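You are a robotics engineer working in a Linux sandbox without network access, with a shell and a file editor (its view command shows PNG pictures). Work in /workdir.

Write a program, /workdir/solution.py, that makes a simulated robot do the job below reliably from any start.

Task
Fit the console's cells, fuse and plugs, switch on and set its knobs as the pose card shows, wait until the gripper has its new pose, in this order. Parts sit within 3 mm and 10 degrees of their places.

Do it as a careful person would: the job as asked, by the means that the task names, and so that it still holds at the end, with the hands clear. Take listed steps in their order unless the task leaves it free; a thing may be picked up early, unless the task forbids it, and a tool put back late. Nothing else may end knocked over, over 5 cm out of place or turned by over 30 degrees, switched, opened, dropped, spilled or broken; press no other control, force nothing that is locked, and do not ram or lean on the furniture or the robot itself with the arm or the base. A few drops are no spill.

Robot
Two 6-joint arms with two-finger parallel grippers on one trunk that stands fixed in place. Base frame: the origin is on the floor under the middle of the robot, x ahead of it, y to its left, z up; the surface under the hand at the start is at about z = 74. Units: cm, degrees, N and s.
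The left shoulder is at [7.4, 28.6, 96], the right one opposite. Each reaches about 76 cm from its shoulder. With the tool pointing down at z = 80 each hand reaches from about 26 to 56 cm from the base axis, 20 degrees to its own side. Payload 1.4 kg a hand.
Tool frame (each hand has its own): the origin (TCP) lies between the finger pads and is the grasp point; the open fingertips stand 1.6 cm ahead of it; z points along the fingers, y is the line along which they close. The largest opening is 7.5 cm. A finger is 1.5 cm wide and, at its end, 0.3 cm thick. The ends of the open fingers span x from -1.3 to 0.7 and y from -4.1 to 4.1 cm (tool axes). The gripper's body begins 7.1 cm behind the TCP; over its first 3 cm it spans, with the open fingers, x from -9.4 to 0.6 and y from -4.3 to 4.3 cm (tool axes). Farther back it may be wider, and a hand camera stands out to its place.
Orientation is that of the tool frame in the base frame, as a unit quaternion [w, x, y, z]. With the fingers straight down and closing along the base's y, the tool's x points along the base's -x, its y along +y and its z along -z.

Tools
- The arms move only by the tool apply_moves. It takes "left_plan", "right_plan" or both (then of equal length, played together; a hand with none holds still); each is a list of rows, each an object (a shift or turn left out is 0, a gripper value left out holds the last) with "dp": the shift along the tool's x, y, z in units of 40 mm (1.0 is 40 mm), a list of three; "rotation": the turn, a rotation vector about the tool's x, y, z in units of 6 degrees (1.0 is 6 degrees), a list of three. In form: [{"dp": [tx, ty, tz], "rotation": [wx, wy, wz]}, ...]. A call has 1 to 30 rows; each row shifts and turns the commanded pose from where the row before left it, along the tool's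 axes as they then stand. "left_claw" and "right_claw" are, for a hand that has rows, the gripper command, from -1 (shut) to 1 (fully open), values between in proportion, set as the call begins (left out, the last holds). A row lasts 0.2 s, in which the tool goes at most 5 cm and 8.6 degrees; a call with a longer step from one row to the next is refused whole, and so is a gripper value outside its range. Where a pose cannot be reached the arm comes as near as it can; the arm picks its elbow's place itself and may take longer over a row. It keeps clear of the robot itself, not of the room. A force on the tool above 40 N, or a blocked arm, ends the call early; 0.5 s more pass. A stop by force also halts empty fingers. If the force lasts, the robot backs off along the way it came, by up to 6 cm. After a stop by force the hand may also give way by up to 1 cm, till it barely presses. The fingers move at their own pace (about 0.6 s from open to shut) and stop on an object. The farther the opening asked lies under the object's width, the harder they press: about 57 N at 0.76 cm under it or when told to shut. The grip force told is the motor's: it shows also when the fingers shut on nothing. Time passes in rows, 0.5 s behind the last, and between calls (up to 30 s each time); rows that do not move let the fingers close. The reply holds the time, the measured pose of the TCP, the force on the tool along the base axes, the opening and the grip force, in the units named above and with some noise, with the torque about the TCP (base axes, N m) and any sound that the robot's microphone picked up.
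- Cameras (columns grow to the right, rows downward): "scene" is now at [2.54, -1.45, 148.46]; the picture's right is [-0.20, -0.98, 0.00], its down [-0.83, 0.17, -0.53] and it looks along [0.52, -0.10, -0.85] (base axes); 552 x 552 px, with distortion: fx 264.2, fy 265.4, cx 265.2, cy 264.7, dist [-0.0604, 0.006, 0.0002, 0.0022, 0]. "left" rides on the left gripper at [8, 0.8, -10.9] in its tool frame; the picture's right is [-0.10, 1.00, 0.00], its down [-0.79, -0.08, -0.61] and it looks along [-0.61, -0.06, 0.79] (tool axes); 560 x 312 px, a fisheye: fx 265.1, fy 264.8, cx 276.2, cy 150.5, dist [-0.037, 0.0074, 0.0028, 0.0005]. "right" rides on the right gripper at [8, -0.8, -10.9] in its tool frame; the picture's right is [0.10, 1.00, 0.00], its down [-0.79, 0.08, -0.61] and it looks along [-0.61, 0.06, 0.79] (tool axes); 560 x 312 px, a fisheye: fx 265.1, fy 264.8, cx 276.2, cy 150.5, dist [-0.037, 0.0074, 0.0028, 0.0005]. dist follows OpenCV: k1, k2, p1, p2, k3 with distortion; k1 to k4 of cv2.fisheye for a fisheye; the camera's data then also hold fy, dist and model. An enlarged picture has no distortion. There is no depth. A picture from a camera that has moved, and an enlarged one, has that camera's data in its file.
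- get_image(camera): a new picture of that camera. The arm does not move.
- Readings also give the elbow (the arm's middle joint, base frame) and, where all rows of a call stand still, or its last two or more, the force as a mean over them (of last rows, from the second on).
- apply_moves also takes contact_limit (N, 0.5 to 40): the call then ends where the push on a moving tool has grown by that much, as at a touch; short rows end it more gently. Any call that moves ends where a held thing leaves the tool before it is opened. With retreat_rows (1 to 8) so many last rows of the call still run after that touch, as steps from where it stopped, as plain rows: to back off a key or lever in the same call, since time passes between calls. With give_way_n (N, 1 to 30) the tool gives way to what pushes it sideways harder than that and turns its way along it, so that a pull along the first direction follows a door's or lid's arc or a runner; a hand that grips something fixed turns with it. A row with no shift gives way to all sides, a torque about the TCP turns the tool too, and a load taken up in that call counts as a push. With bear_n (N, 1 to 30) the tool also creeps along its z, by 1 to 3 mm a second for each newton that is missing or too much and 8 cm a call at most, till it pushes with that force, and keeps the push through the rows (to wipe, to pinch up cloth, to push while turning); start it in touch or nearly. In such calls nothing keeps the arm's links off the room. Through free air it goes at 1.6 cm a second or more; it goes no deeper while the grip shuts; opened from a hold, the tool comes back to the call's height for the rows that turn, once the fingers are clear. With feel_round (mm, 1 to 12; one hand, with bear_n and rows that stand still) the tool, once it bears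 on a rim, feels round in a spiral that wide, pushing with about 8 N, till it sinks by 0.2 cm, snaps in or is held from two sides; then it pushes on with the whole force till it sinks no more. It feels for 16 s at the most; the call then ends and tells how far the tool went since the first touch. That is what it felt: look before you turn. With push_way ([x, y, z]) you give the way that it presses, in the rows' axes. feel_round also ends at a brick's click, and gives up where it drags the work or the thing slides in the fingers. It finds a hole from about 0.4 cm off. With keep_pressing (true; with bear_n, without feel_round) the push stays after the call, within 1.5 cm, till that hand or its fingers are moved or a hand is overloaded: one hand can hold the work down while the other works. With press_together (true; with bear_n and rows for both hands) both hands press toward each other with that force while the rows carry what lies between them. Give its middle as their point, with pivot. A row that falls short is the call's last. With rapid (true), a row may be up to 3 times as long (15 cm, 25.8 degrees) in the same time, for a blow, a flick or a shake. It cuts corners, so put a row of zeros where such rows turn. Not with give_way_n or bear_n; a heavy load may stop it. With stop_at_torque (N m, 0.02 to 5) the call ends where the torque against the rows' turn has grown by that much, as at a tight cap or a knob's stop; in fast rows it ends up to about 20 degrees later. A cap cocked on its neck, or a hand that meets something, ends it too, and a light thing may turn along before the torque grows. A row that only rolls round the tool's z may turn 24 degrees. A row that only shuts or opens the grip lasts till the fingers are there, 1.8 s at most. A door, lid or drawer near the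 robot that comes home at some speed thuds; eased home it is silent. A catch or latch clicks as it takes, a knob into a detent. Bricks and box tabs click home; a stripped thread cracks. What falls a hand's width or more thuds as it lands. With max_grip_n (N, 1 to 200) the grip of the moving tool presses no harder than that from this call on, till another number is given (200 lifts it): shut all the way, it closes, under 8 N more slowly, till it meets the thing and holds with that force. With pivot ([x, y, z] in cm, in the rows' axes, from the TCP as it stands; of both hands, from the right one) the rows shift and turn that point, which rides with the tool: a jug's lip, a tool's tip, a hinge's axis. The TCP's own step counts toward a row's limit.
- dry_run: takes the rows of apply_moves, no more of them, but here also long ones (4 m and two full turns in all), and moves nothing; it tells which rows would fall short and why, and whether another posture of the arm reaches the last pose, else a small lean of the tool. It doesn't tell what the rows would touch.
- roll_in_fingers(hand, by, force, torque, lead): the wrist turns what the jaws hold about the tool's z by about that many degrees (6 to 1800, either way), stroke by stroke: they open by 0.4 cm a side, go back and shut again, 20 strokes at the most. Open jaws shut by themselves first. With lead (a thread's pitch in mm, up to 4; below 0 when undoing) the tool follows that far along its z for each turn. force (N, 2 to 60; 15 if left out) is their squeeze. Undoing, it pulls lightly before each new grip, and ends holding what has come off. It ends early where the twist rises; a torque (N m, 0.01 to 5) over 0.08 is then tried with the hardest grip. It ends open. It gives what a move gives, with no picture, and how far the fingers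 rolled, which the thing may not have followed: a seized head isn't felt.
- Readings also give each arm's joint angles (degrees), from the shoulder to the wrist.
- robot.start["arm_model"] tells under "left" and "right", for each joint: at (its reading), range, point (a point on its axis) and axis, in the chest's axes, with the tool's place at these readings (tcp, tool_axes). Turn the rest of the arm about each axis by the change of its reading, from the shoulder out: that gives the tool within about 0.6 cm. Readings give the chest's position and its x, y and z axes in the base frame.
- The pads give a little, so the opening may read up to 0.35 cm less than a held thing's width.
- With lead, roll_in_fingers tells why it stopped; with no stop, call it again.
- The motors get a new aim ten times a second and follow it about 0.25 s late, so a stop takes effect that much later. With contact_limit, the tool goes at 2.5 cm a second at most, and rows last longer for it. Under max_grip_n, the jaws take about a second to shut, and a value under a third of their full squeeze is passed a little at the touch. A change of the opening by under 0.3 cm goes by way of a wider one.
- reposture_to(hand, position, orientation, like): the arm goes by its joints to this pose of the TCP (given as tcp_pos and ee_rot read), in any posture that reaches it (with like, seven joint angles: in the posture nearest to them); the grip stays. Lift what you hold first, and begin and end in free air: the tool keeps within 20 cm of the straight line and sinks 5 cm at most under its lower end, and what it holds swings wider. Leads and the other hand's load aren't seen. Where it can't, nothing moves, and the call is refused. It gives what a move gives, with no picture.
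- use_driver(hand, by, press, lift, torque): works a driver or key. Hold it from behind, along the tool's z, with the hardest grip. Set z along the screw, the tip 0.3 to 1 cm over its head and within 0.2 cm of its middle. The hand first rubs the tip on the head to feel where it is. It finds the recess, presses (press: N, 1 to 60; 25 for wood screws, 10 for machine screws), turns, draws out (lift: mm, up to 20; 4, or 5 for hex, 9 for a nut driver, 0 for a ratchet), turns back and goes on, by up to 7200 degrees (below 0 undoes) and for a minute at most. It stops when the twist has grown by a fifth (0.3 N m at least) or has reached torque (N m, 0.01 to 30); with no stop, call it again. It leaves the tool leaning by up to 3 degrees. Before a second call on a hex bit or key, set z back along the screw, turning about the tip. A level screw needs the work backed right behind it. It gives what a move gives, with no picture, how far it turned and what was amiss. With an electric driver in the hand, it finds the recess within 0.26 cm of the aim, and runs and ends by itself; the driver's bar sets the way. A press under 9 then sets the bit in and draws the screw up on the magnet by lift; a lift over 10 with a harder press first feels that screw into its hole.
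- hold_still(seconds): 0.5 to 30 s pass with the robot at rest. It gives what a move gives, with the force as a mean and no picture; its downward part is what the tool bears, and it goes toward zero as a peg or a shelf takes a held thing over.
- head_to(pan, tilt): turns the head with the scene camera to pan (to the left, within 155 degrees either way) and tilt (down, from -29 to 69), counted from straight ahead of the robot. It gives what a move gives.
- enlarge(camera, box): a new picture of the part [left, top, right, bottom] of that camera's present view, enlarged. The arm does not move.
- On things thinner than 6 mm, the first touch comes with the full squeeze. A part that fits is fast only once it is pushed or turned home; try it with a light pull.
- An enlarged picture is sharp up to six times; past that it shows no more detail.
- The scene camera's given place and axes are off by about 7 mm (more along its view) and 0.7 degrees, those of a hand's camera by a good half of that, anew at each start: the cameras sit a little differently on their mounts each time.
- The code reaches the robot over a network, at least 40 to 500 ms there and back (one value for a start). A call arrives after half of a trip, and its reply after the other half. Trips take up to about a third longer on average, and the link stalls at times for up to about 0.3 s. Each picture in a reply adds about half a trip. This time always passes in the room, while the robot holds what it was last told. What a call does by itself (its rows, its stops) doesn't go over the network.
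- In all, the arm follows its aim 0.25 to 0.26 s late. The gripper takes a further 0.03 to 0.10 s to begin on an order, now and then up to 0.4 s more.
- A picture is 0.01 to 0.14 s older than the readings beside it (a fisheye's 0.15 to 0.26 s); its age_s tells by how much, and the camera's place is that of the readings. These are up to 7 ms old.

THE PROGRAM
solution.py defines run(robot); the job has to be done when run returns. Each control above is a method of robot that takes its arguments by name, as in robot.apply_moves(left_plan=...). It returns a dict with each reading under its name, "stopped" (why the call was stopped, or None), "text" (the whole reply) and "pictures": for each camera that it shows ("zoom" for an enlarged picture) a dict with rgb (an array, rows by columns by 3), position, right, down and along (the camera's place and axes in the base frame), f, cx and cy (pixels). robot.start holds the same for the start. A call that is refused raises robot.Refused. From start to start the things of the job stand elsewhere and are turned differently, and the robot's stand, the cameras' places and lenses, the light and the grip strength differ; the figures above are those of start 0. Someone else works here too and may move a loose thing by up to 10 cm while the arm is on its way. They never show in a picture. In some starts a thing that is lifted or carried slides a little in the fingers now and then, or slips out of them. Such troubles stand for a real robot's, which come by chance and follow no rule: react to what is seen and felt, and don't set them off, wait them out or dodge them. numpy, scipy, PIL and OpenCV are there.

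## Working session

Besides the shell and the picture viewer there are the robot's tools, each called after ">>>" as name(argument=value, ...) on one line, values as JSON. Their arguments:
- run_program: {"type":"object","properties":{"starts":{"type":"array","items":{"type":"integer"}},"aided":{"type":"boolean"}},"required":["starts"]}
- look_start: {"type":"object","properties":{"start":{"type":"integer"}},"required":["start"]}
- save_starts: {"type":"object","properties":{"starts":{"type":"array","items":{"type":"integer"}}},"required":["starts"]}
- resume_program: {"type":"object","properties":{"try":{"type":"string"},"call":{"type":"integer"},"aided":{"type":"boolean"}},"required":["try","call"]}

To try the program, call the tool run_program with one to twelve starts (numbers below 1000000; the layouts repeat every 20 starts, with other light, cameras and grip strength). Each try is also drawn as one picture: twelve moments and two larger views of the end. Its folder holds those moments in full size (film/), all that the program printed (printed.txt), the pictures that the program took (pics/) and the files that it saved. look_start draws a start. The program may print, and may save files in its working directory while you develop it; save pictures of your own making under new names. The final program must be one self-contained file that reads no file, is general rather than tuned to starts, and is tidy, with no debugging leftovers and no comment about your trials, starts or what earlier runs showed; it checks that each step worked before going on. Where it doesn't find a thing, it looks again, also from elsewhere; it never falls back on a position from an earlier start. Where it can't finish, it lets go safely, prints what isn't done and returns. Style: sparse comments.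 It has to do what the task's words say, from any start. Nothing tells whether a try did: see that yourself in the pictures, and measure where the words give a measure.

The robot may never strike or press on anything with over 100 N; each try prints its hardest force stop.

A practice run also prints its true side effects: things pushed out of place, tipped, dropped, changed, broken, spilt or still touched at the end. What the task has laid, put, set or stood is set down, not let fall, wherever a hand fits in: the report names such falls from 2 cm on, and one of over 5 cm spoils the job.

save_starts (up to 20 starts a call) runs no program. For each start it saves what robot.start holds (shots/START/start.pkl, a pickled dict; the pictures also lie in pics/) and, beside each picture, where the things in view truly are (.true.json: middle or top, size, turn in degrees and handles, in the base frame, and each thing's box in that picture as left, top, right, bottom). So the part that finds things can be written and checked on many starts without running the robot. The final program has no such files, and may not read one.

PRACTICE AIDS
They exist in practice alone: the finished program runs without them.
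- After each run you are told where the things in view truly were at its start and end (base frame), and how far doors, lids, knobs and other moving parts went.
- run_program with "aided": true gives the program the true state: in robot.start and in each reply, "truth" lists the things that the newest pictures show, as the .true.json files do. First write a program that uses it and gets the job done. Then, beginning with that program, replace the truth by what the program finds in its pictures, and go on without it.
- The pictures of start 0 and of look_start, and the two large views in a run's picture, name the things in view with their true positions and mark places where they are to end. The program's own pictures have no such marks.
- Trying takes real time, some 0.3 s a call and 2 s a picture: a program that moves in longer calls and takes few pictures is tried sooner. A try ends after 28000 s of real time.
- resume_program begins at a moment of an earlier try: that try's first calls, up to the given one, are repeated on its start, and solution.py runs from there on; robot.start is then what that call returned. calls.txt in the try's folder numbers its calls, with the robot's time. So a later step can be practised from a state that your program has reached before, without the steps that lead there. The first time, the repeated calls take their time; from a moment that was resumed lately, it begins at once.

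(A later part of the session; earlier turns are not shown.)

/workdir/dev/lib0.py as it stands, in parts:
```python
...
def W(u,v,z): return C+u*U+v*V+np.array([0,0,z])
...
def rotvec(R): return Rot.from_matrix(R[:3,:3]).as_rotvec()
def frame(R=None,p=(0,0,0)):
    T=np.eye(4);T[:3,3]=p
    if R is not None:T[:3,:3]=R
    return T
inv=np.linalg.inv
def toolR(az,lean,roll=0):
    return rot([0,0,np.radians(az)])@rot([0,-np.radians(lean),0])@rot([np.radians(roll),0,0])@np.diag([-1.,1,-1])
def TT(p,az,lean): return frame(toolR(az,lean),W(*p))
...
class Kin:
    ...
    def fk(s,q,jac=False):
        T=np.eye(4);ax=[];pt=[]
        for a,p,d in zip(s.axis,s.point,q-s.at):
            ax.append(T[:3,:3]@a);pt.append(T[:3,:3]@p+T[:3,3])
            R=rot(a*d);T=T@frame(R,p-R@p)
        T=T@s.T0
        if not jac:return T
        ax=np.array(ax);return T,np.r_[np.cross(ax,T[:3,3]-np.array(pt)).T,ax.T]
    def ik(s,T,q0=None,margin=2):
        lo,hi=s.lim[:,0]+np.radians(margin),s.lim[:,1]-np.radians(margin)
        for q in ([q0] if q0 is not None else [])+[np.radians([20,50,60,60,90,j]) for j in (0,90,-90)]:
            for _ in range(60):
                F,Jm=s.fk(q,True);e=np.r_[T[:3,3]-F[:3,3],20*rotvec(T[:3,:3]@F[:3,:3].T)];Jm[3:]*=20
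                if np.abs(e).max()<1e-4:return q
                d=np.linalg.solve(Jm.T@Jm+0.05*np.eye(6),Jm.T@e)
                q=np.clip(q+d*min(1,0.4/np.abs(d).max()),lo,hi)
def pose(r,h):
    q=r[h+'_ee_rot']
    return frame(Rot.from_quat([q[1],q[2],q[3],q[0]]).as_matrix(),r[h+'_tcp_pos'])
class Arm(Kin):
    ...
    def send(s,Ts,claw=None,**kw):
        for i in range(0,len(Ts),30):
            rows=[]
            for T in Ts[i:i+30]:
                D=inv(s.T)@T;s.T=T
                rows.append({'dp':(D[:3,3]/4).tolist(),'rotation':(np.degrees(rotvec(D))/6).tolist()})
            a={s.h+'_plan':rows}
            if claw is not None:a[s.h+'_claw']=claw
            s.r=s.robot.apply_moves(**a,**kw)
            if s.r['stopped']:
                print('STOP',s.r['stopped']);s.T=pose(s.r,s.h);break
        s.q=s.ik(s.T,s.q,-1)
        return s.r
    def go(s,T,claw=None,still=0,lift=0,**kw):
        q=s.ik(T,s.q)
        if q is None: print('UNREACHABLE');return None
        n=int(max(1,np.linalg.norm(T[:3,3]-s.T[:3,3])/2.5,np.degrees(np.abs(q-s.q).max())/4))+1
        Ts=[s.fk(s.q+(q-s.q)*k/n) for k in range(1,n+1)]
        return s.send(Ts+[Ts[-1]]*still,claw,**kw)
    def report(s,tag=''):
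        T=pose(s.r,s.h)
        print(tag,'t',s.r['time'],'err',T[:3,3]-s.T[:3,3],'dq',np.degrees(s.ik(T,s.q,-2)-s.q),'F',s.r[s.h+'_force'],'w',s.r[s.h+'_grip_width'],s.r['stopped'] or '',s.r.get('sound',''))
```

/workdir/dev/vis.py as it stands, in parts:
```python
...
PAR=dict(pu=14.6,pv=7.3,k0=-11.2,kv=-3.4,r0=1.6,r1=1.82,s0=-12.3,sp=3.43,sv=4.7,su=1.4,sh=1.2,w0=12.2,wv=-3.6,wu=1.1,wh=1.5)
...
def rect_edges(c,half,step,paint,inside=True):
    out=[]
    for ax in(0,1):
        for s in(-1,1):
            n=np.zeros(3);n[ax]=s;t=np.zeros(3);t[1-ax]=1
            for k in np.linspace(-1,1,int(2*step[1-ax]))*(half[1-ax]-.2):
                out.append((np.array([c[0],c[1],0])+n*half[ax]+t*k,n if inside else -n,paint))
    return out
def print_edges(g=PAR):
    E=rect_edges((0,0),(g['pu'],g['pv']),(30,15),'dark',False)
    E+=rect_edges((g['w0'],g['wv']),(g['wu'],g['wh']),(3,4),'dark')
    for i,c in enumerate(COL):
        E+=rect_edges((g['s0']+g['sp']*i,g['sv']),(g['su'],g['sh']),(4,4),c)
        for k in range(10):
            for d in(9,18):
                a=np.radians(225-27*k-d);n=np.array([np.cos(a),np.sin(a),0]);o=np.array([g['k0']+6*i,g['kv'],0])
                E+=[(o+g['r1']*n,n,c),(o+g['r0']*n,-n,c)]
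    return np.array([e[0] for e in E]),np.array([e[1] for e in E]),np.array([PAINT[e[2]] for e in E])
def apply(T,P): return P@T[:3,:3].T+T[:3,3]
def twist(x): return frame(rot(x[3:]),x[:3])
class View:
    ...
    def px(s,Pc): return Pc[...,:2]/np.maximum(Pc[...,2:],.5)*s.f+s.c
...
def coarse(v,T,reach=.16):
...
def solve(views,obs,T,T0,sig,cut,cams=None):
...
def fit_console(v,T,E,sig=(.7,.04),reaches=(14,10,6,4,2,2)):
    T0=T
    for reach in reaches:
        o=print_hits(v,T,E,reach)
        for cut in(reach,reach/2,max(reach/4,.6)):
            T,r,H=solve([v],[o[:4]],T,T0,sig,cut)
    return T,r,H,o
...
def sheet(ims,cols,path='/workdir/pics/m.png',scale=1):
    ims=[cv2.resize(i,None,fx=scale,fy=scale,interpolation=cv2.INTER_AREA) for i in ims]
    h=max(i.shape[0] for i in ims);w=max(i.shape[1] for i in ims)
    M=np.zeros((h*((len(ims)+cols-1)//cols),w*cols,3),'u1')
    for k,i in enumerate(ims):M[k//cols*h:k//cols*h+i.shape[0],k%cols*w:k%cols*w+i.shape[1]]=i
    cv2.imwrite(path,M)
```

View /workdir/pics/m.png

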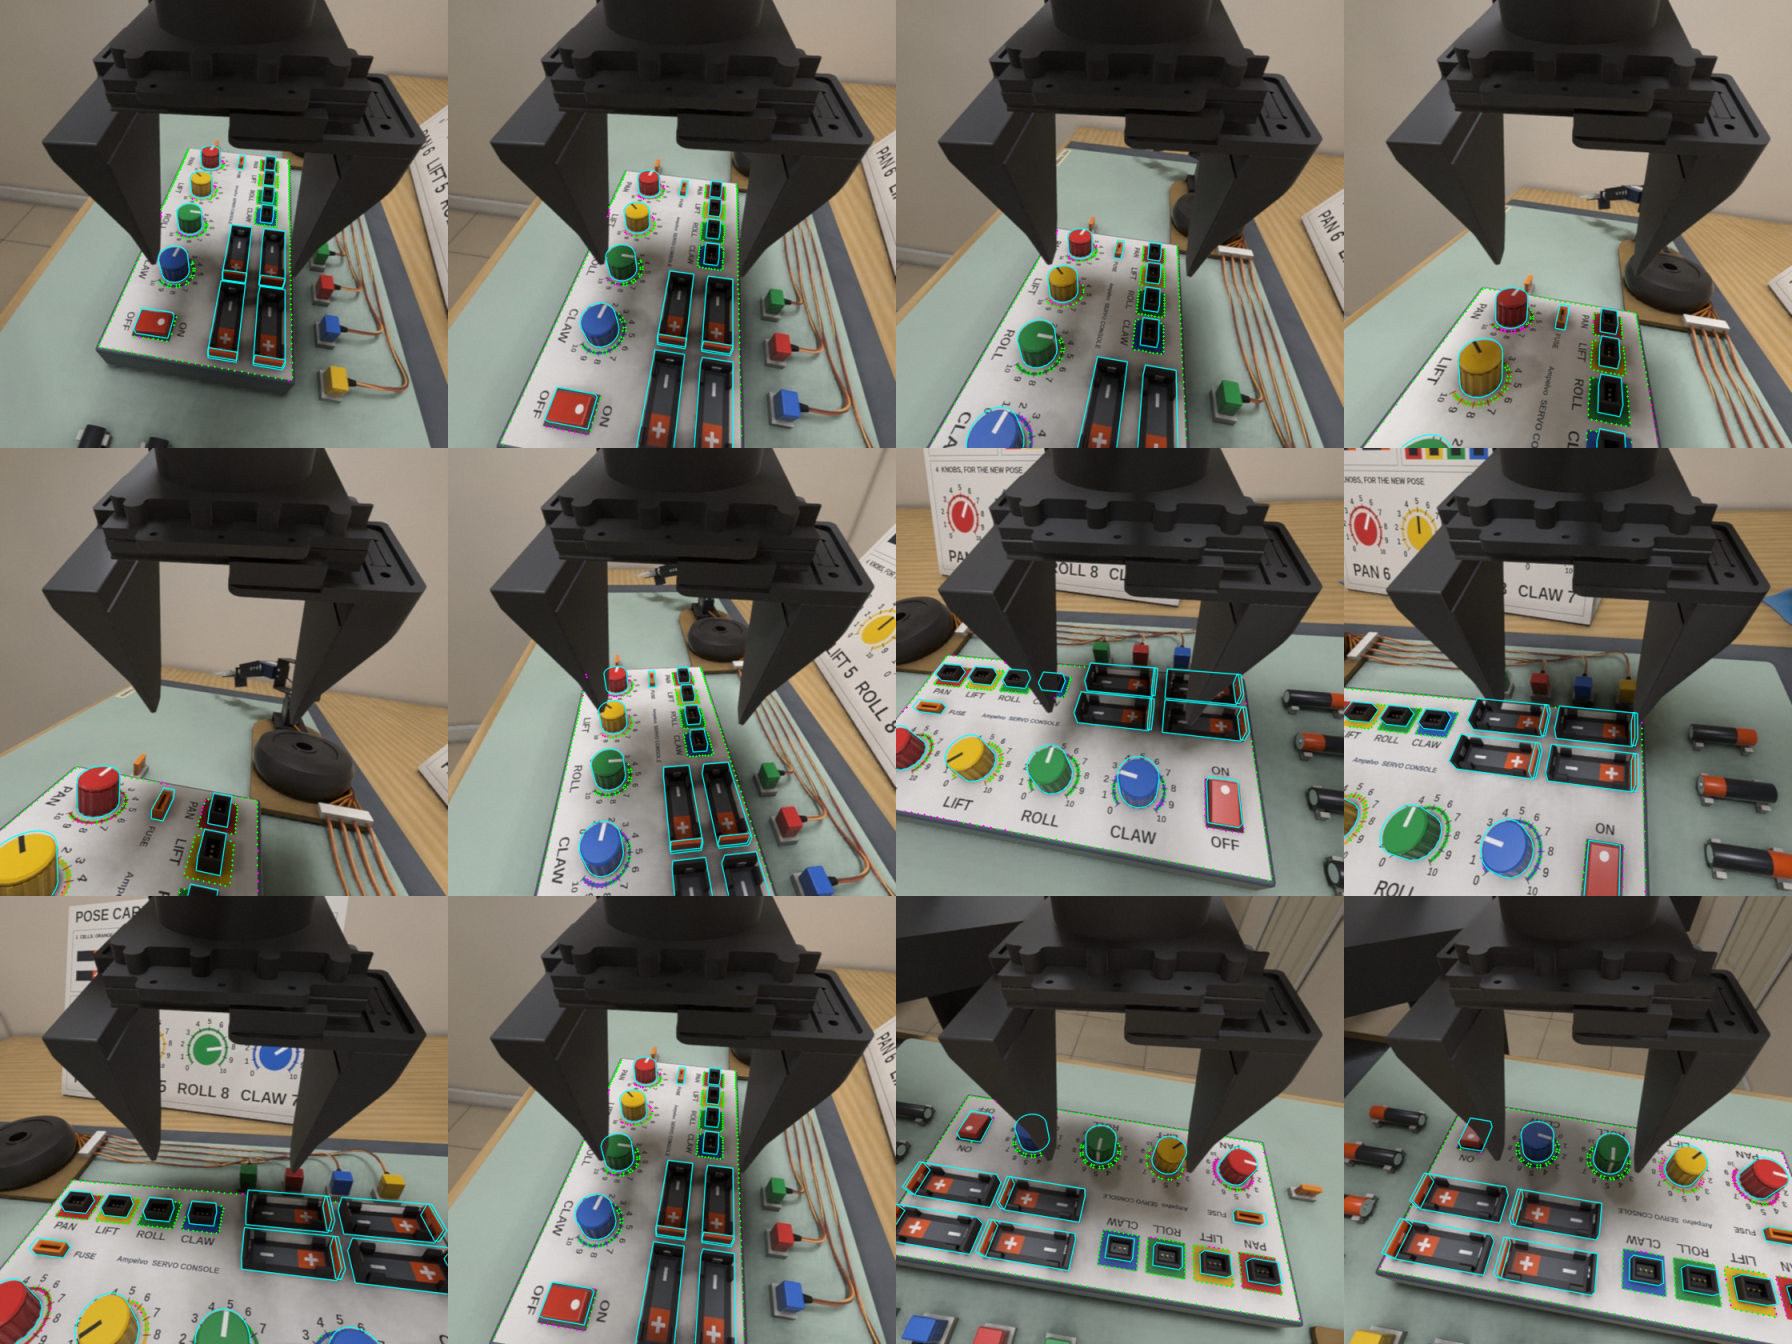

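```bash
cd /workdir; cat > dev/ba.py <<'EOF'
import sys,time;sys.path.insert(0,'/workdir/dev')
from vis import *
import vis
from scipy.optimize import least_squares
D=pickle.load(open('/workdir/runs/006_start0/log.pkl','rb'));Ts=pickle.load(open('/workdir/dev/Ts0.pkl','rb'))
ids=[i for i in Ts if i not in(36,)];VW={i:View(D['log'][i]['pic']) for i in ids}
g=dict(PAR);keys=[k for k in g]
ex=dict(cu=0,cv=0,zb=0,zp=0,sk=0,kv2=0,f=0)
def edges(g,e):
    P,N,c=print_edges(g);P=P.copy()
    n0=180;P[:n0]+=[e['cu'],e['cv'],e['zp']];P[n0:n0+28,2]+=e['zb']
    return P,N,c
keys=[k for k in keys if k not in('k0','kv')];ek=['cu','cv','zb','zp','f']
for it in range(3):
    E=edges(g,ex);obs={}
    for i in ids:
        Ts[i],r,H,obs[i]=fit_console(VW[i],Ts[i],E,sig=(5,.3),reaches=(3,2,2))
    def f(x):
        gg={**g,**dict(zip(keys,x))};ee={**ex,**dict(zip(ek,x[len(keys):]))};P=edges(gg,ee)[0];out=[]
        for k,i in enumerate(ids):
            T=twist(x[len(keys)+len(ek)+6*k:][:6])@Ts[i];o=obs[i];v=VW[i]
            Pc=apply(T,P[o[4]]);Pc[:,:2]*=1+ee['f']*(D['log'][i]['cam']!='scene')
            out.append(((o[2]-v.px(Pc))*o[1]).sum(1))
        return np.concatenate(out)
    s=least_squares(f,np.r_[[g[k] for k in keys],[ex[k] for k in ek],np.zeros(6*len(ids))],loss='cauchy',f_scale=.4,x_scale='jac',max_nfev=8)
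    g.update(zip(keys,s.x));ex.update(zip(ek,s.x[len(keys):]));PAR.update(g)
    print({k:round(float(a),3) for k,a in {**g,**ex}.items()},np.median(np.abs(s.fun)))
EOF
time python3 dev/ba.py
```

```text
{'pu': 14.52, 'pv': 7.241, 'k0': -11.2, 'kv': -3.4, 'r0': 1.598, 'r1': 1.804, 's0': -12.204, 'sp': 3.401, 'sv': 4.625, 'su': 1.399, 'sh': 1.202, 'w0': 12.972, 'wv': -3.621, 'wu': 1.659, 'wh': 1.521, 'cu': 0.014, 'cv': 0.004, 'zb': 0.049, 'zp': -0.01, 'sk': 0.0, 'kv2': 0.0, 'f': 0.002} 0.13380217163622293
{'pu': 14.52, 'pv': 7.241, 'k0': -11.2, 'kv': -3.4, 'r0': 1.598, 'r1': 1.804, 's0': -12.204, 'sp': 3.401, 'sv': 4.625, 'su': 1.399, 'sh': 1.202, 'w0': 12.972, 'wv': -3.621, 'wu': 1.659, 'wh': 1.521, 'cu': 0.014, 'cv': 0.004, 'zb': 0.049, 'zp': -0.01, 'sk': 0.0, 'kv2': 0.0, 'f': 0.002} 0.1916461182721008
{'pu': 14.52, 'pv': 7.241, 'k0': -11.2, 'kv': -3.4, 'r0': 1.598, 'r1': 1.804, 's0': -12.204, 'sp': 3.401, 'sv': 4.625, 'su': 1.399, 'sh': 1.202, 'w0': 12.972, 'wv': -3.621, 'wu': 1.659, 'wh': 1.521, 'cu': 0.014, 'cv': 0.004, 'zb': 0.049, 'zp': -0.01, 'sk': 0.0, 'kv2': 0.0, 'f': 0.002} 0.19165896581052758
real	0m16.161s
user	0m17.216s
sys	0m0.979s
```

```bash
cd /workdir; python3 - <<'EOF'
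s=open('dev/ba.py').read()
s=s.replace("keys=[k for k in keys if k not in('k0','kv')]","g.update(pu=14.52,pv=7.24,s0=-12.2,sp=3.4,sv=4.62,r1=1.8);PAR.update(g);keys=[k for k in keys if k not in('k0','kv','w0')]")
a=s.index("    s=least_squares");b=s.index("    g.update(zip(keys,s.x))")
s=s[:a]+"""    x=np.r_[[g[k] for k in keys],[ex[k] for k in ek],np.zeros(6*len(ids))];r=f(x)
    Jm=np.array([(f(x+1e-5*d)-r)/1e-5 for d in np.eye(len(x))]).T;dx=0*x
    for _ in range(8):
        w=1/(1+((r+Jm@dx)/.4)**2)**2;dx=-np.linalg.solve(Jm.T@(Jm*w[:,None])+1e-2*np.eye(len(x)),Jm.T@(w*r))
    class s:pass
    s.x=x+dx;s.fun=f(s.x)
    for k,i in enumerate(ids):Ts[i]=twist(s.x[len(keys)+len(ek)+6*k:][:6])@Ts[i]
"""+s[b:]
open('dev/ba.py','w').write(s)
EOF
time python3 dev/ba.py
```

```text
{'pu': 14.508, 'pv': 7.207, 'k0': -11.2, 'kv': -3.4, 'r0': 1.595, 'r1': 1.803, 's0': -12.202, 'sp': 3.4, 'sv': 4.597, 'su': 1.399, 'sh': 1.199, 'w0': 12.2, 'wv': -3.598, 'wu': 1.101, 'wh': 1.505, 'cu': 0.001, 'cv': 0.002, 'zb': 0.044, 'zp': -0.017, 'sk': 0.0, 'kv2': 0.0, 'f': 0.001} 0.08538451190365468
{'pu': 14.508, 'pv': 7.207, 'k0': -11.2, 'kv': -3.4, 'r0': 1.595, 'r1': 1.803, 's0': -12.202, 'sp': 3.4, 'sv': 4.598, 'su': 1.399, 'sh': 1.199, 'w0': 12.2, 'wv': -3.595, 'wu': 1.099, 'wh': 1.504, 'cu': 0.0, 'cv': 0.003, 'zb': 0.034, 'zp': -0.018, 'sk': 0.0, 'kv2': 0.0, 'f': 0.001} 0.07927105593654571
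{'pu': 14.508, 'pv': 7.207, 'k0': -11.2, 'kv': -3.4, 'r0': 1.595, 'r1': 1.803, 's0': -12.202, 'sp': 3.4, 'sv': 4.598, 'su': 1.399, 'sh': 1.199, 'w0': 12.2, 'wv': -3.596, 'wu': 1.099, 'wh': 1.504, 'cu': 0.001, 'cv': 0.003, 'zb': 0.037, 'zp': -0.017, 'sk': 0.0, 'kv2': 0.0, 'f': 0.001} 0.07969543018978821
real	0m7.266s
user	0m7.473s
sys	0m0.625s
```

```bash
cd /workdir; sed -i 's/^PAR=.*/PAR=dict(pu=14.505,pv=7.205,k0=-11.2,kv=-3.4,r0=1.597,r1=1.803,s0=-12.2,sp=3.4,sv=4.6,su=1.4,sh=1.2,w0=12.2,wv=-3.6,wu=1.1,wh=1.5)/' dev/vis.py
python3 - <<'EOF'
s=open('/workdir/dev/vis.py').read()
s=s.replace("""    E=rect_edges((0,0),(g['pu'],g['pv']),(30,15),'dark',False)
    E+=rect_edges((g['w0'],g['wv']),(g['wu'],g['wh']),(3,4),'dark')""","""    E=[(p-[0,0,.017],n,c) for p,n,c in rect_edges((0,0),(g['pu'],g['pv']),(30,15),'dark',False)]
    E+=[(p+[0,0,.03],n,c) for p,n,c in rect_edges((g['w0'],g['wv']),(g['wu'],g['wh']),(3,4),'dark')]""")
open('/workdir/dev/vis.py','w').write(s)
EOF
cat > dev/meas.py <<'EOF'
import sys;sys.path.insert(0,'/workdir/dev')
from vis import *
import os
D=pickle.load(open('/workdir/runs/006_start0/log.pkl','rb'))
VW={i:View(e['pic']) for i,e in enumerate(D['log'])}
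if not os.path.exists('/workdir/dev/Ts1.pkl'):
    Ts=pickle.load(open('/workdir/dev/Ts0.pkl','rb'));E=print_edges()
    for i in list(Ts):
        Ts[i]=fit_console(VW[i],Ts[i],E,sig=(5,.3),reaches=(4,3,2,2))[0]
        if D['log'][i+1]['tag']=='near': Ts[i+1]=inv(VW[i+1].told)@VW[i].told@Ts[i]
    pickle.dump(Ts,open('/workdir/dev/Ts1.pkl','wb'))
Ts=pickle.load(open('/workdir/dev/Ts1.pkl','rb'))
def wire(im,v,T,B,to,col=(255,255,0)):
    x=to(v.px(apply(T,B)))
    if len(B)==8:
        for a in range(8):
            for b in(1,2,4):
                if not a&b: cv2.line(im,tuple(np.round(x[a]*8).astype(int).tolist()),tuple(np.round(x[a|b]*8).astype(int).tolist()),col,1,cv2.LINE_AA,3)
    else: cv2.polylines(im,[cv2.convexHull(np.round(x*8).astype('i4'))],True,col,1,cv2.LINE_AA,3)
def crop(i,c,half,boxes=(),N=440,gain=1.,gam=.7,v=None,T=None):
    if v is None: v=VW[i];T=Ts[i]
    pc=apply(T,np.array([c],float))[0];x0=v.px(pc);k=N/2/(half*v.f/pc[2])
    sg=1 if D['log'][i]['cam']=='scene' else -1
    A=np.array([[sg*k,0,N/2-sg*k*x0[0]],[0,sg*k,N/2-sg*k*x0[1]]])
    im=(255*np.clip(gain*cv2.warpAffine(v.rgb,A,(N,N),flags=cv2.INTER_CUBIC)/255,0,1)**gam).astype('u1')[...,::-1].copy()
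    for B in boxes: wire(im,v,T,B,lambda x:x@A[:,:2].T+A[:,2])
    cv2.putText(im,str(i),(3,14),0,.5,(255,0,255));return im
def plane(i,axis,val,lo,hi,S=120,gam=.6,tick=.5,v=None,T=None):
    if v is None: v=VW[i];T=Ts[i]
    ax=[a for a in range(3) if a!=axis]
    a,b=np.meshgrid(np.arange(lo[0],hi[0],1/S),np.arange(hi[1],lo[1],-1/S));P=np.zeros(a.shape+(3,));P[...,axis]=val;P[...,ax[0]]=a;P[...,ax[1]]=b
    x=v.px(apply(T,P)).astype('f4');im=(255*np.clip(cv2.remap(v.rgb,x[...,0],x[...,1],cv2.INTER_CUBIC)/255,0,1)**gam).astype('u1')[...,::-1].copy()
    for p in np.arange(np.ceil(lo[0]/tick)*tick,hi[0],tick):
        cv2.putText(im,'%g'%round(p,2),(int((p-lo[0])*S)-10,10),0,.35,(255,0,255))
        for q in np.arange(np.ceil(lo[1]/tick)*tick,hi[1],tick):
            cv2.drawMarker(im,(int(round((p-lo[0])*S)),int(round((hi[1]-q)*S))),(255,255,0),cv2.MARKER_CROSS,4)
            cv2.putText(im,'%g'%round(q,2),(0,int((hi[1]-q)*S)+4),0,.35,(255,0,255))
    return im
EOF
cat > dev/t.py <<'EOF'
import sys;sys.path.insert(0,'dev')
from meas import *
print([(i,e['cam'][0],apply(inv(Ts[i]),np.zeros((1,3)))[0].round(0).tolist()) for i,e in enumerate(D['log']) if e['tag']=='near' and i in Ts])
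sheet([crop(11,(4.25,2.2,.7),3.6,N=560,gam=.55),crop(13,(11.1,2.2,.7),3.6,N=560,gam=.55),crop(20,(4.25,5.4,.7),3.6,N=560,gam=.55),crop(33,(11.1,2.2,.7),3.6,N=560,gam=.55),crop(35,(11.1,2.2,.7),3.6,N=560,gam=.55),crop(25,(9.4,10.9,-2),2.4,N=560)],3)
EOF
python3 dev/t.py
```

```text
[(11, 'r', [8.0, -10.0, 19.0]), (13, 'r', [12.0, -5.0, 19.0]), (15, 'r', [2.0, -8.0, 17.0]), (18, 'r', [-1.0, 10.0, 21.0]), (20, 'r', [4.0, 9.0, 19.0]), (22, 'r', [4.0, 15.0, 18.0]), (25, 'r', [11.0, 3.0, 17.0]), (27, 'r', [17.0, 12.0, 16.0]), (29, 'r', [17.0, 5.0, 14.0]), (31, 'r', [18.0, 16.0, 15.0]), (33, 'r', [17.0, -2.0, 18.0]), (35, 'r', [14.0, 8.0, 18.0]), (37, 'r', [25.0, 2.0, 17.0]), (39, 'r', [23.0, -9.0, 16.0]), (42, 'l', [-13.0, -10.0, 11.0]), (44, 'l', [-7.0, -10.0, 10.0]), (48, 'l', [-3.0, -12.0, 13.0]), (50, 'l', [-12.0, -15.0, 10.0]), (52, 'l', [-20.0, -17.0, 11.0])]
```

View /workdir/pics/m.png

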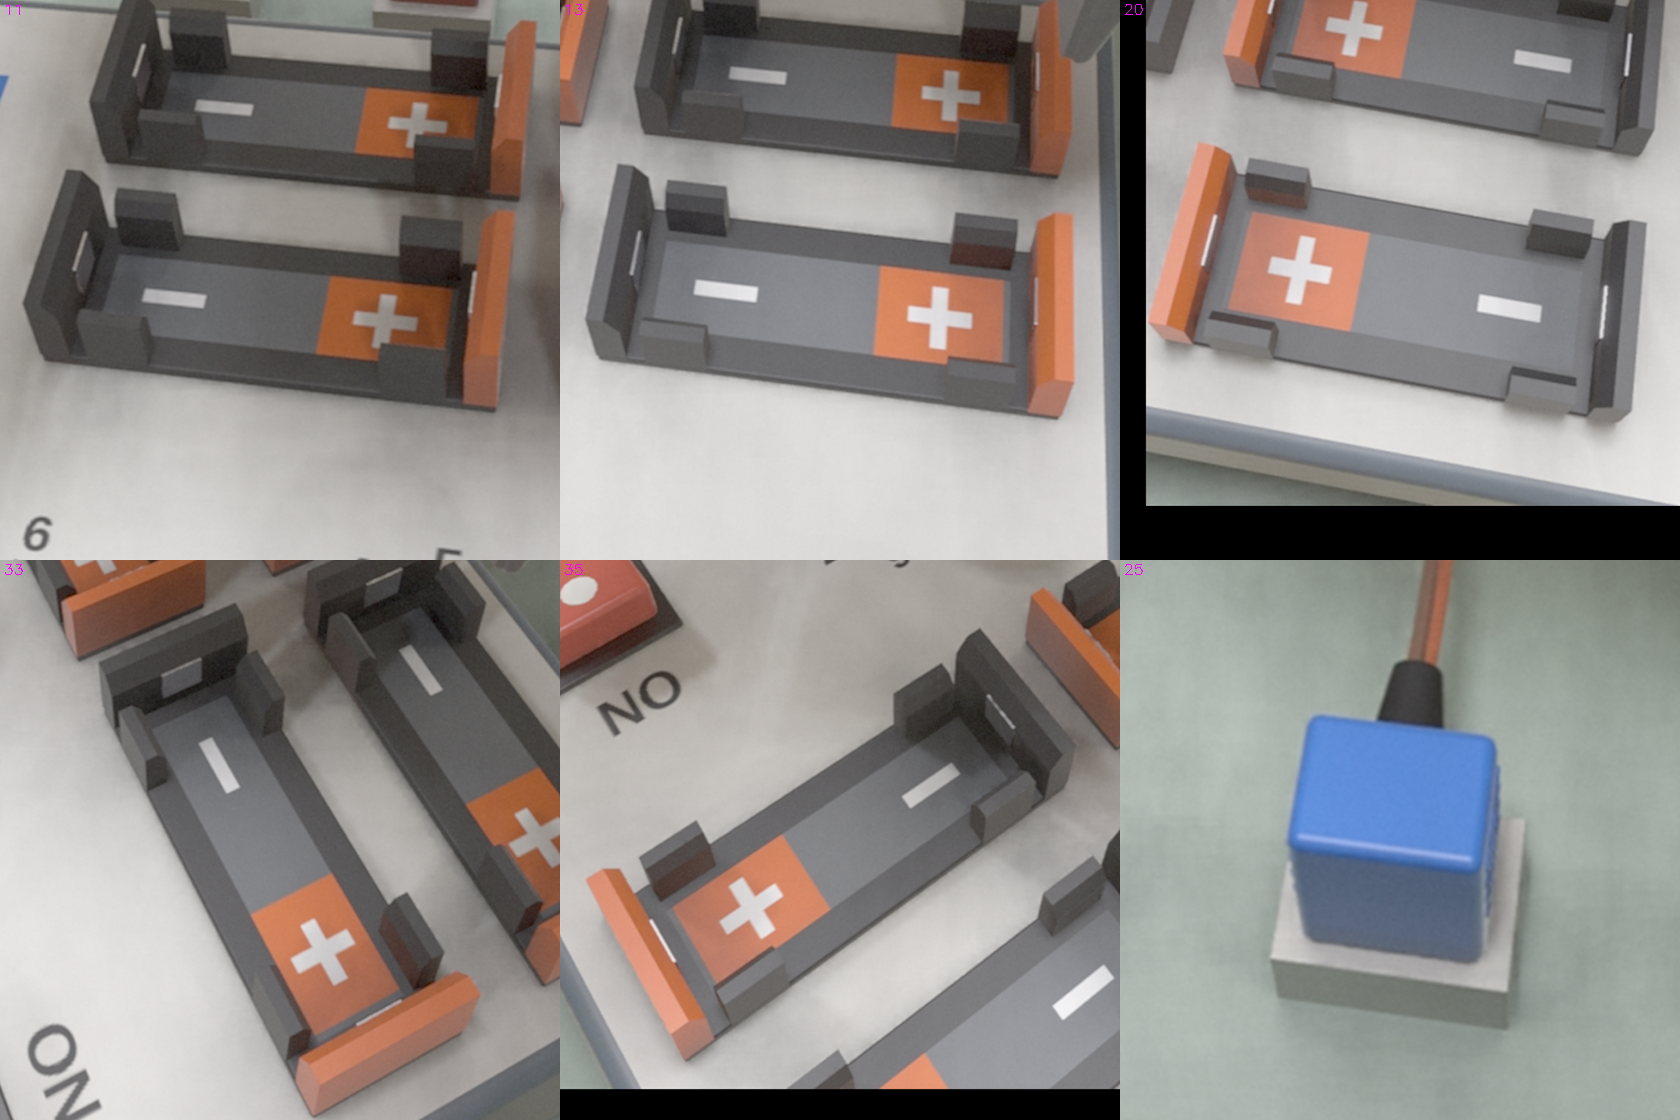

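```bash
cd /workdir; cat > dev/t.py <<'EOF'
import sys;sys.path.insert(0,'dev')
from meas import *
sheet([plane(13,2,.1,(7.6,.7),(14.6,3.7),S=125),plane(13,1,1.15,(7.6,-.5),(14.6,2.5),S=125),plane(20,2,.1,(.7,4),(7.7,7),S=125),plane(11,1,1.15,(.7,-.5),(7.7,2.5),S=125),
 plane(33,0,14.0,(0,-.5),(7,2.5),S=125),plane(35,1,3.25,(7.6,-.5),(14.6,2.5),S=125)],2)
EOF
python3 dev/t.py
```

```text
(no output)
```

View /workdir/pics/m.png

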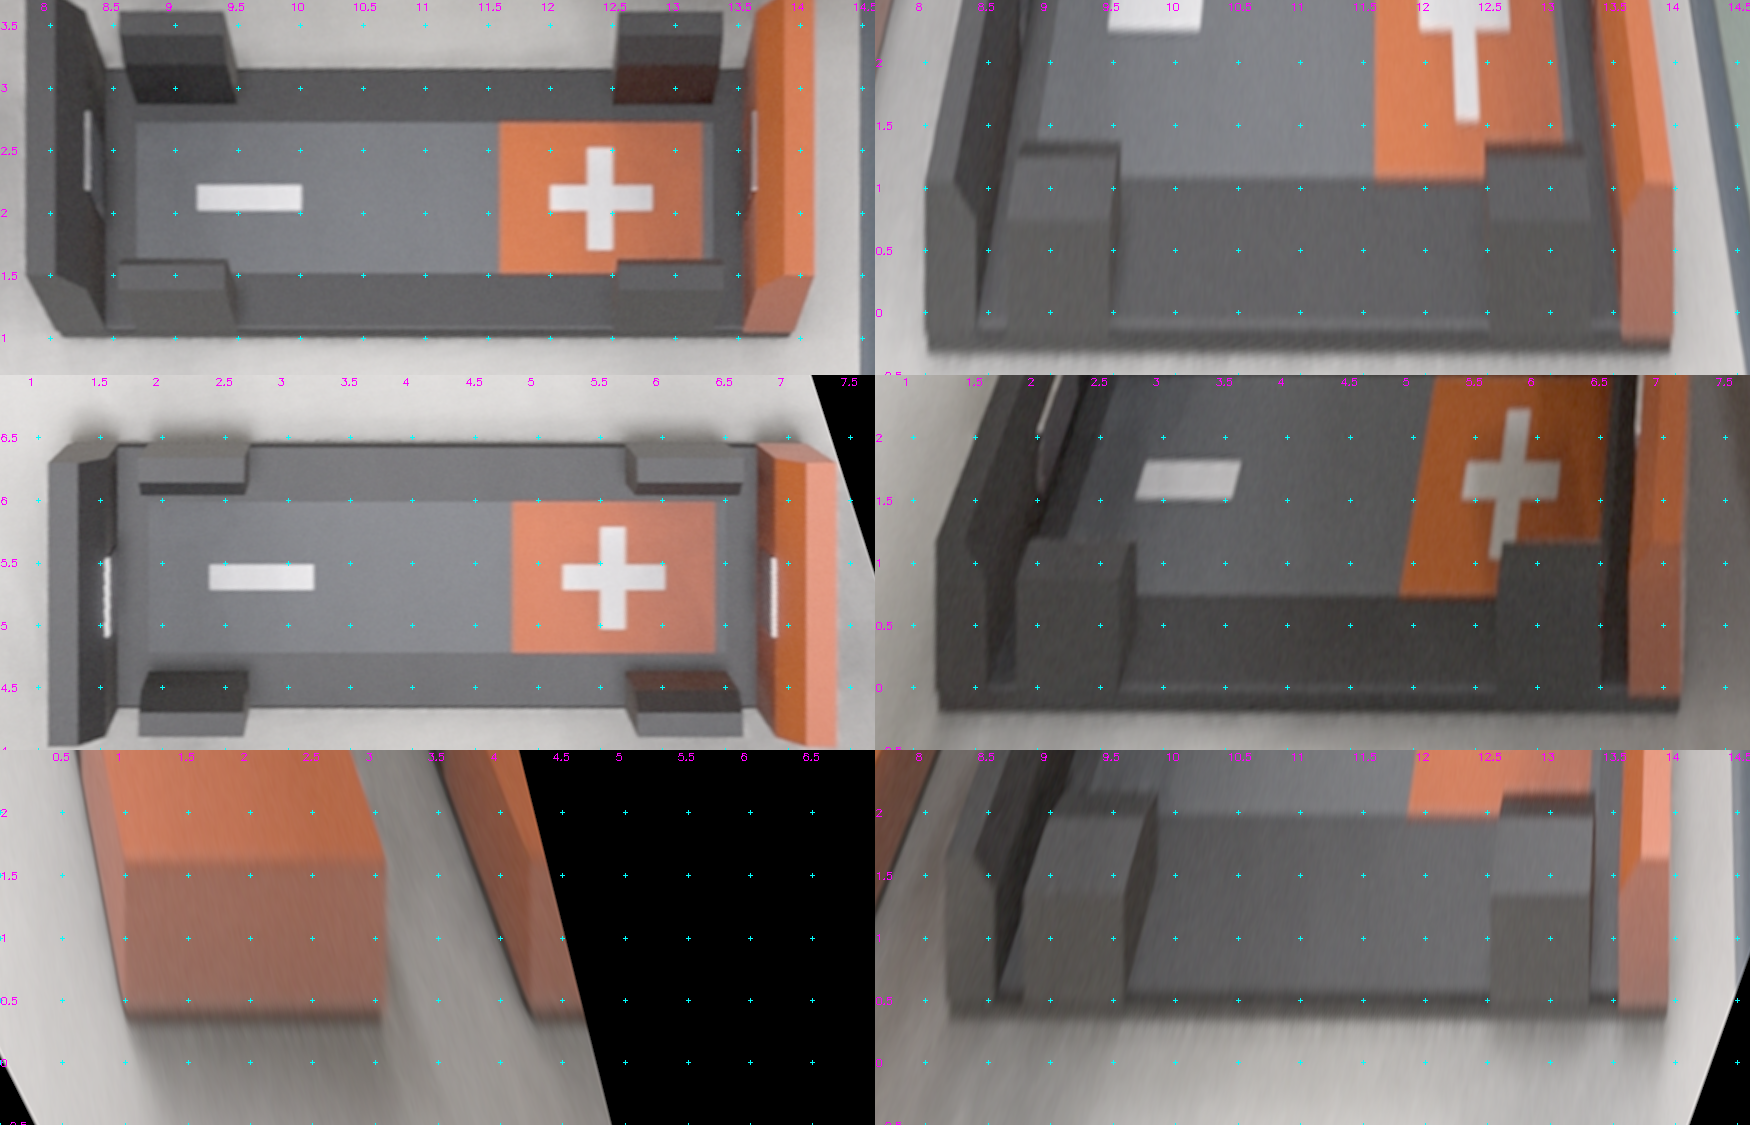

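```bash
cd /workdir
cat > dev/t.py <<'EOF'
import sys;sys.path.insert(0,'dev')
from meas import *
S=130
sheet([plane(18,2,.8,(-3.6,3.1),(-.4,6.1),S=S),plane(15,2,.8,(-3.6,3.1),(-.4,6.1),S=S),plane(15,1,4.0,(-3.6,-.5),(-.4,2.5),S=S),plane(44,1,4.0,(-7,-.5),(-3.8,2.5),S=S),
plane(48,2,.6,(-13.6,-.7),(-10.4,2.3),S=S),plane(42,2,.6,(-13.6,-.7),(-10.4,2.3),S=S),plane(42,1,.4,(-13.6,-.5),(-10.4,2.5),S=S),plane(52,1,-4.25,(-21.1,-3.8),(-17.9,-.8),S=S),
plane(25,1,10.3,(7.8,-3.6),(11,-.2),S=S),plane(27,0,10.2,(9.8,-3.6),(13,-.2),S=S),plane(22,1,11.5,(3.6,-3.6),(6.8,-.2),S=S),plane(31,1,11.5,(12,-3.6),(15.2,-.2),S=S)],4)
EOF
python3 dev/t.py
```

```text
(no output)
```

View /workdir/pics/m.png

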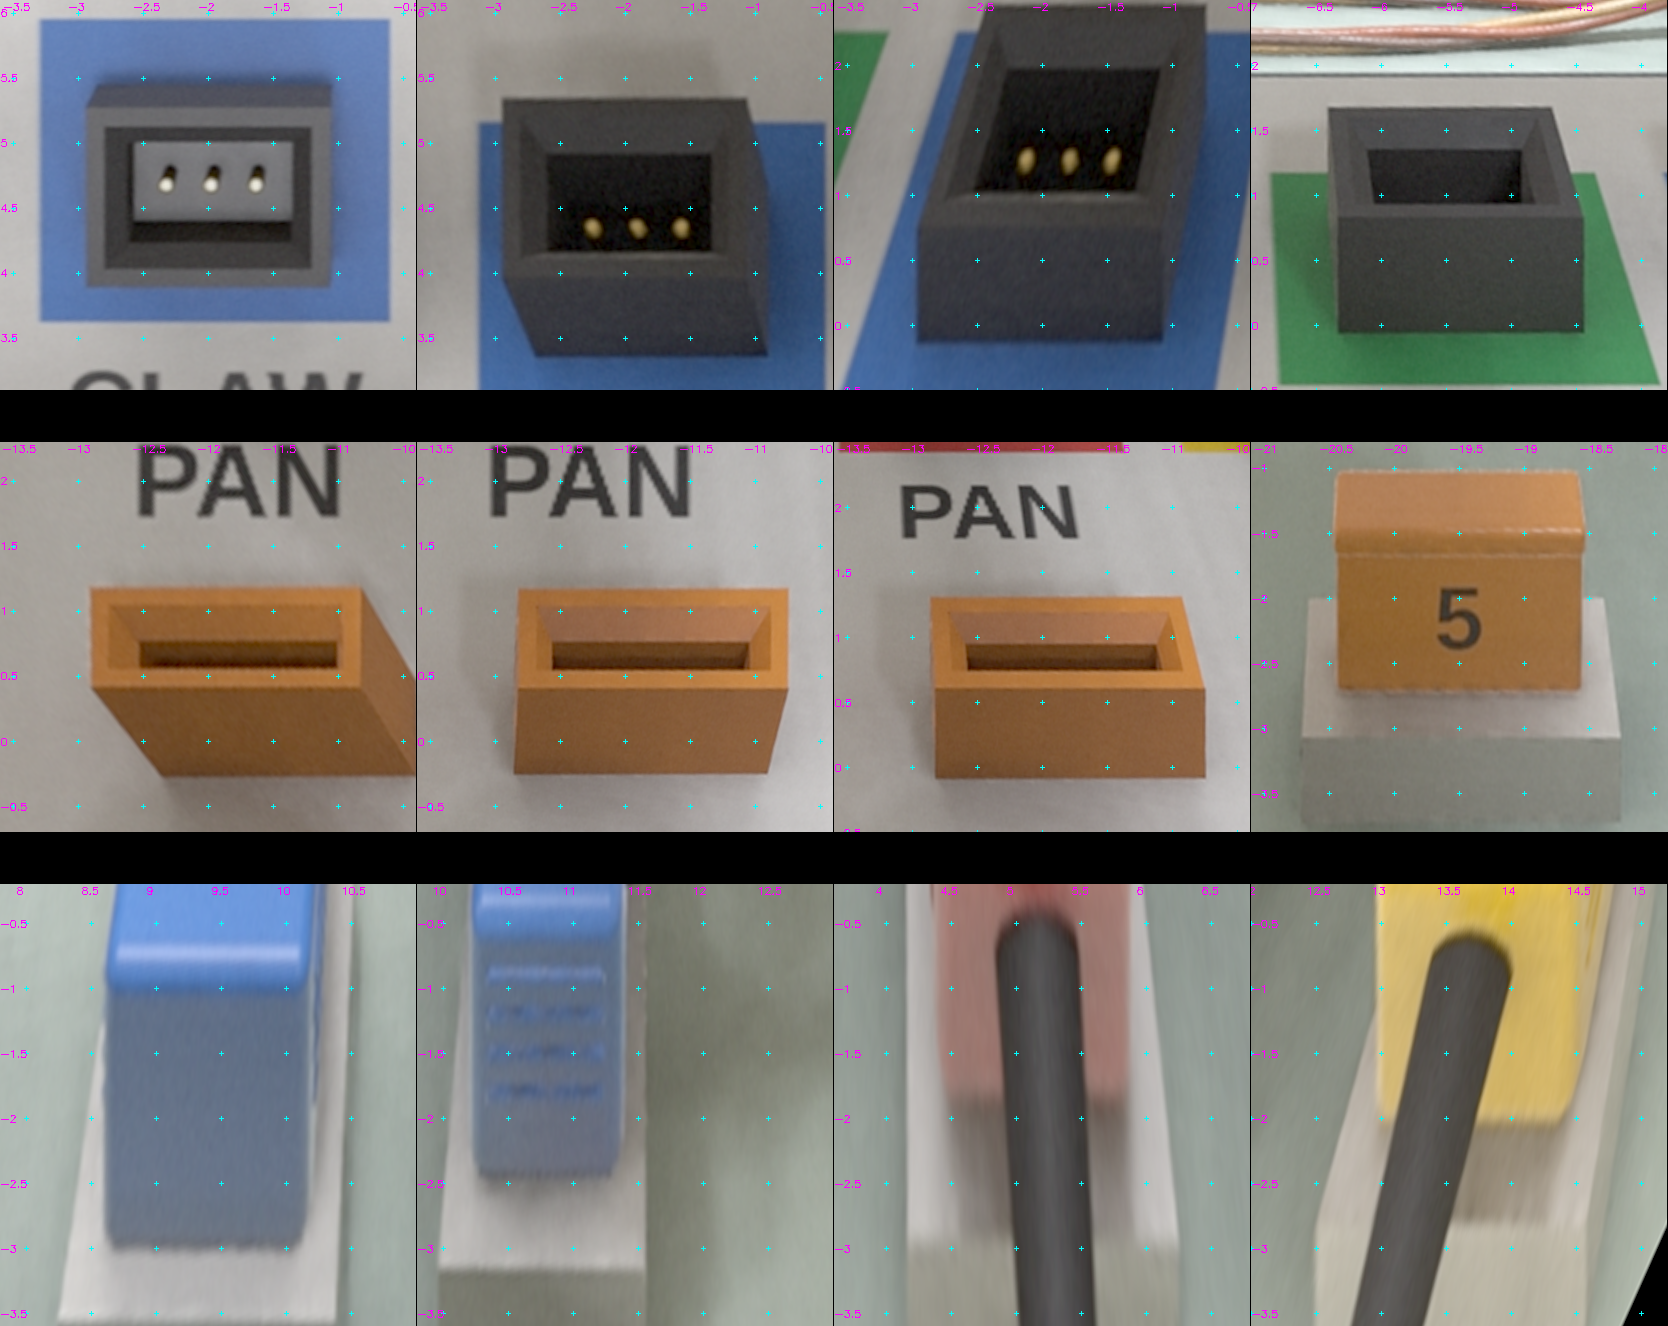

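```bash
cd /workdir
python3 - <<'EOF'
s=open('/workdir/dev/lib0.py').read()
s=s.replace("            if s.r['stopped']:","            odd=[l for l in s.r['text'].split('\\n') if not l.startswith(('time','left','right','chest','head'))]\n            if odd:print('  >>',odd)\n            if s.r['stopped']:")
open('/workdir/dev/lib0.py','w').write(s)
EOF
cat dev/lib0.py > solution.py; cat >> solution.py <<'EOF'
def run(robot):
    L=Arm(robot,'left');R=Arm(robot,'right')
    log=[];fr=[]
    cl=lambda r:{k:v for k,v in r.items() if k not in('pictures','text')}
    def zoom(cam,box,tag):
        r=robot.enlarge(camera=cam,box=box)
        log.append(dict(tag=tag,cam=cam,box=box,pic=r['pictures']['zoom'],left=cl(L.r),right=cl(R.r),cmd=dict(left=L.q,right=R.q)))
    WIDE=[120,0,432,312];MID=[166,20,386,240]
    def aim(A,pt,size,tag):
        T=pose(A.r,A.h);p,Rm=T[:3,3],T[:3,:3];s=1 if A.h=='left' else -1
        c=p+Rm@np.array([8,.8*s,-10.9]);ax=np.array([[-.1*s,1,0],[-.79,-.08*s,-.61],[-.61,-.06*s,.79]])
        d=ax@Rm.T@(pt-c);r=np.hypot(d[0],d[1]);th=np.arctan2(r,d[2])
        x,y=276+265*th*d[0]/r,150+265*th*d[1]/r
        y=min(max(y,size/2),312-size/2);x=min(max(x,size/2),560-size/2)
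        zoom(A.h,[int(x-size/2),int(y-size/2),int(x+size/2),int(y+size/2)],tag)
    L.go(frame(toolR(0,0),[27,31,98.]));R.go(frame(toolR(0,0),[31,-42,98.]))
    for A in (L,R):
        if A is R: R.go(frame(toolR(60,0),[22,-14,98.]))
        for c in (1,.3,-.3,-.7,-1):
            A.go(A.T,claw=c,still=5);zoom(A.h,MID,'own')
    R.go(TT((-2,4.6,83),45,25),claw=-.6,still=3);zoom('right',WIDE,'wide')
    for p,az,lean in (((-2,-14,88),-45,25),((-14,-8,88),-80,20)):
        L.go(TT(p,az,lean),claw=1,still=3);zoom('left',WIDE,'wide');aim(L,W(-2,4.6,83.5),70,'side')
    L.go(frame(toolR(0,0),[27,31,98.]))
    R.go(TT((-9,5,86),45,36))
    for k in range(4):
        R.send([R.T]*2);R.report('still')
    rng=np.random.default_rng(0)
    def err(G):
        T=pose(R.r,'right');return np.r_[T[:3,3]-G[:3,3],np.degrees(rotvec(T@inv(G)))]
    band=np.radians([.3,.85,.65,.45,.35,.45])
    for mode in ('int','band','dither'):
        for p,lean in (((-12,4.6,83),37),((-2,4.6,83),22),((8,3,83),0)):
            R.go(TT((p[0]+3,p[1]+1,p[2]+3),45,lean));G=TT(p,45,lean);R.go(G);qg=R.q.copy();out=[err(G)]
            for it in range(5):
                qm=R.ik(pose(R.r,'right'),qg,-2);e=qg-qm;fr.append((mode,qg,R.q,cl(R.r)))
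                if mode=='int': R.send([R.fk(R.q+e)]*2)
                elif mode=='band':
                    lag=R.q-qm
                    q=np.where(e*lag>0,R.q+e,np.where(np.abs(e)>np.radians(.08),qg+np.sign(e)*band*.8,R.q));R.send([R.fk(q)]*2)
                else:
                    q=R.q+(e if it else 0)
                    R.send([R.fk(q+band*a*(-1)**k) for k,a in enumerate(np.linspace(2.5,.6,10))]+[R.fk(q)]*2)
                out.append(err(G))
            print(mode,p,' | '.join(' '.join('%.2f'%x for x in o[:3])+' r%.1f'%np.linalg.norm(o[3:]) for o in out))
    pickle.dump(dict(log=log,fr=fr,model=robot.start['arm_model']),open('log.pkl','wb'))
EOF
```

```text
(no output)
```

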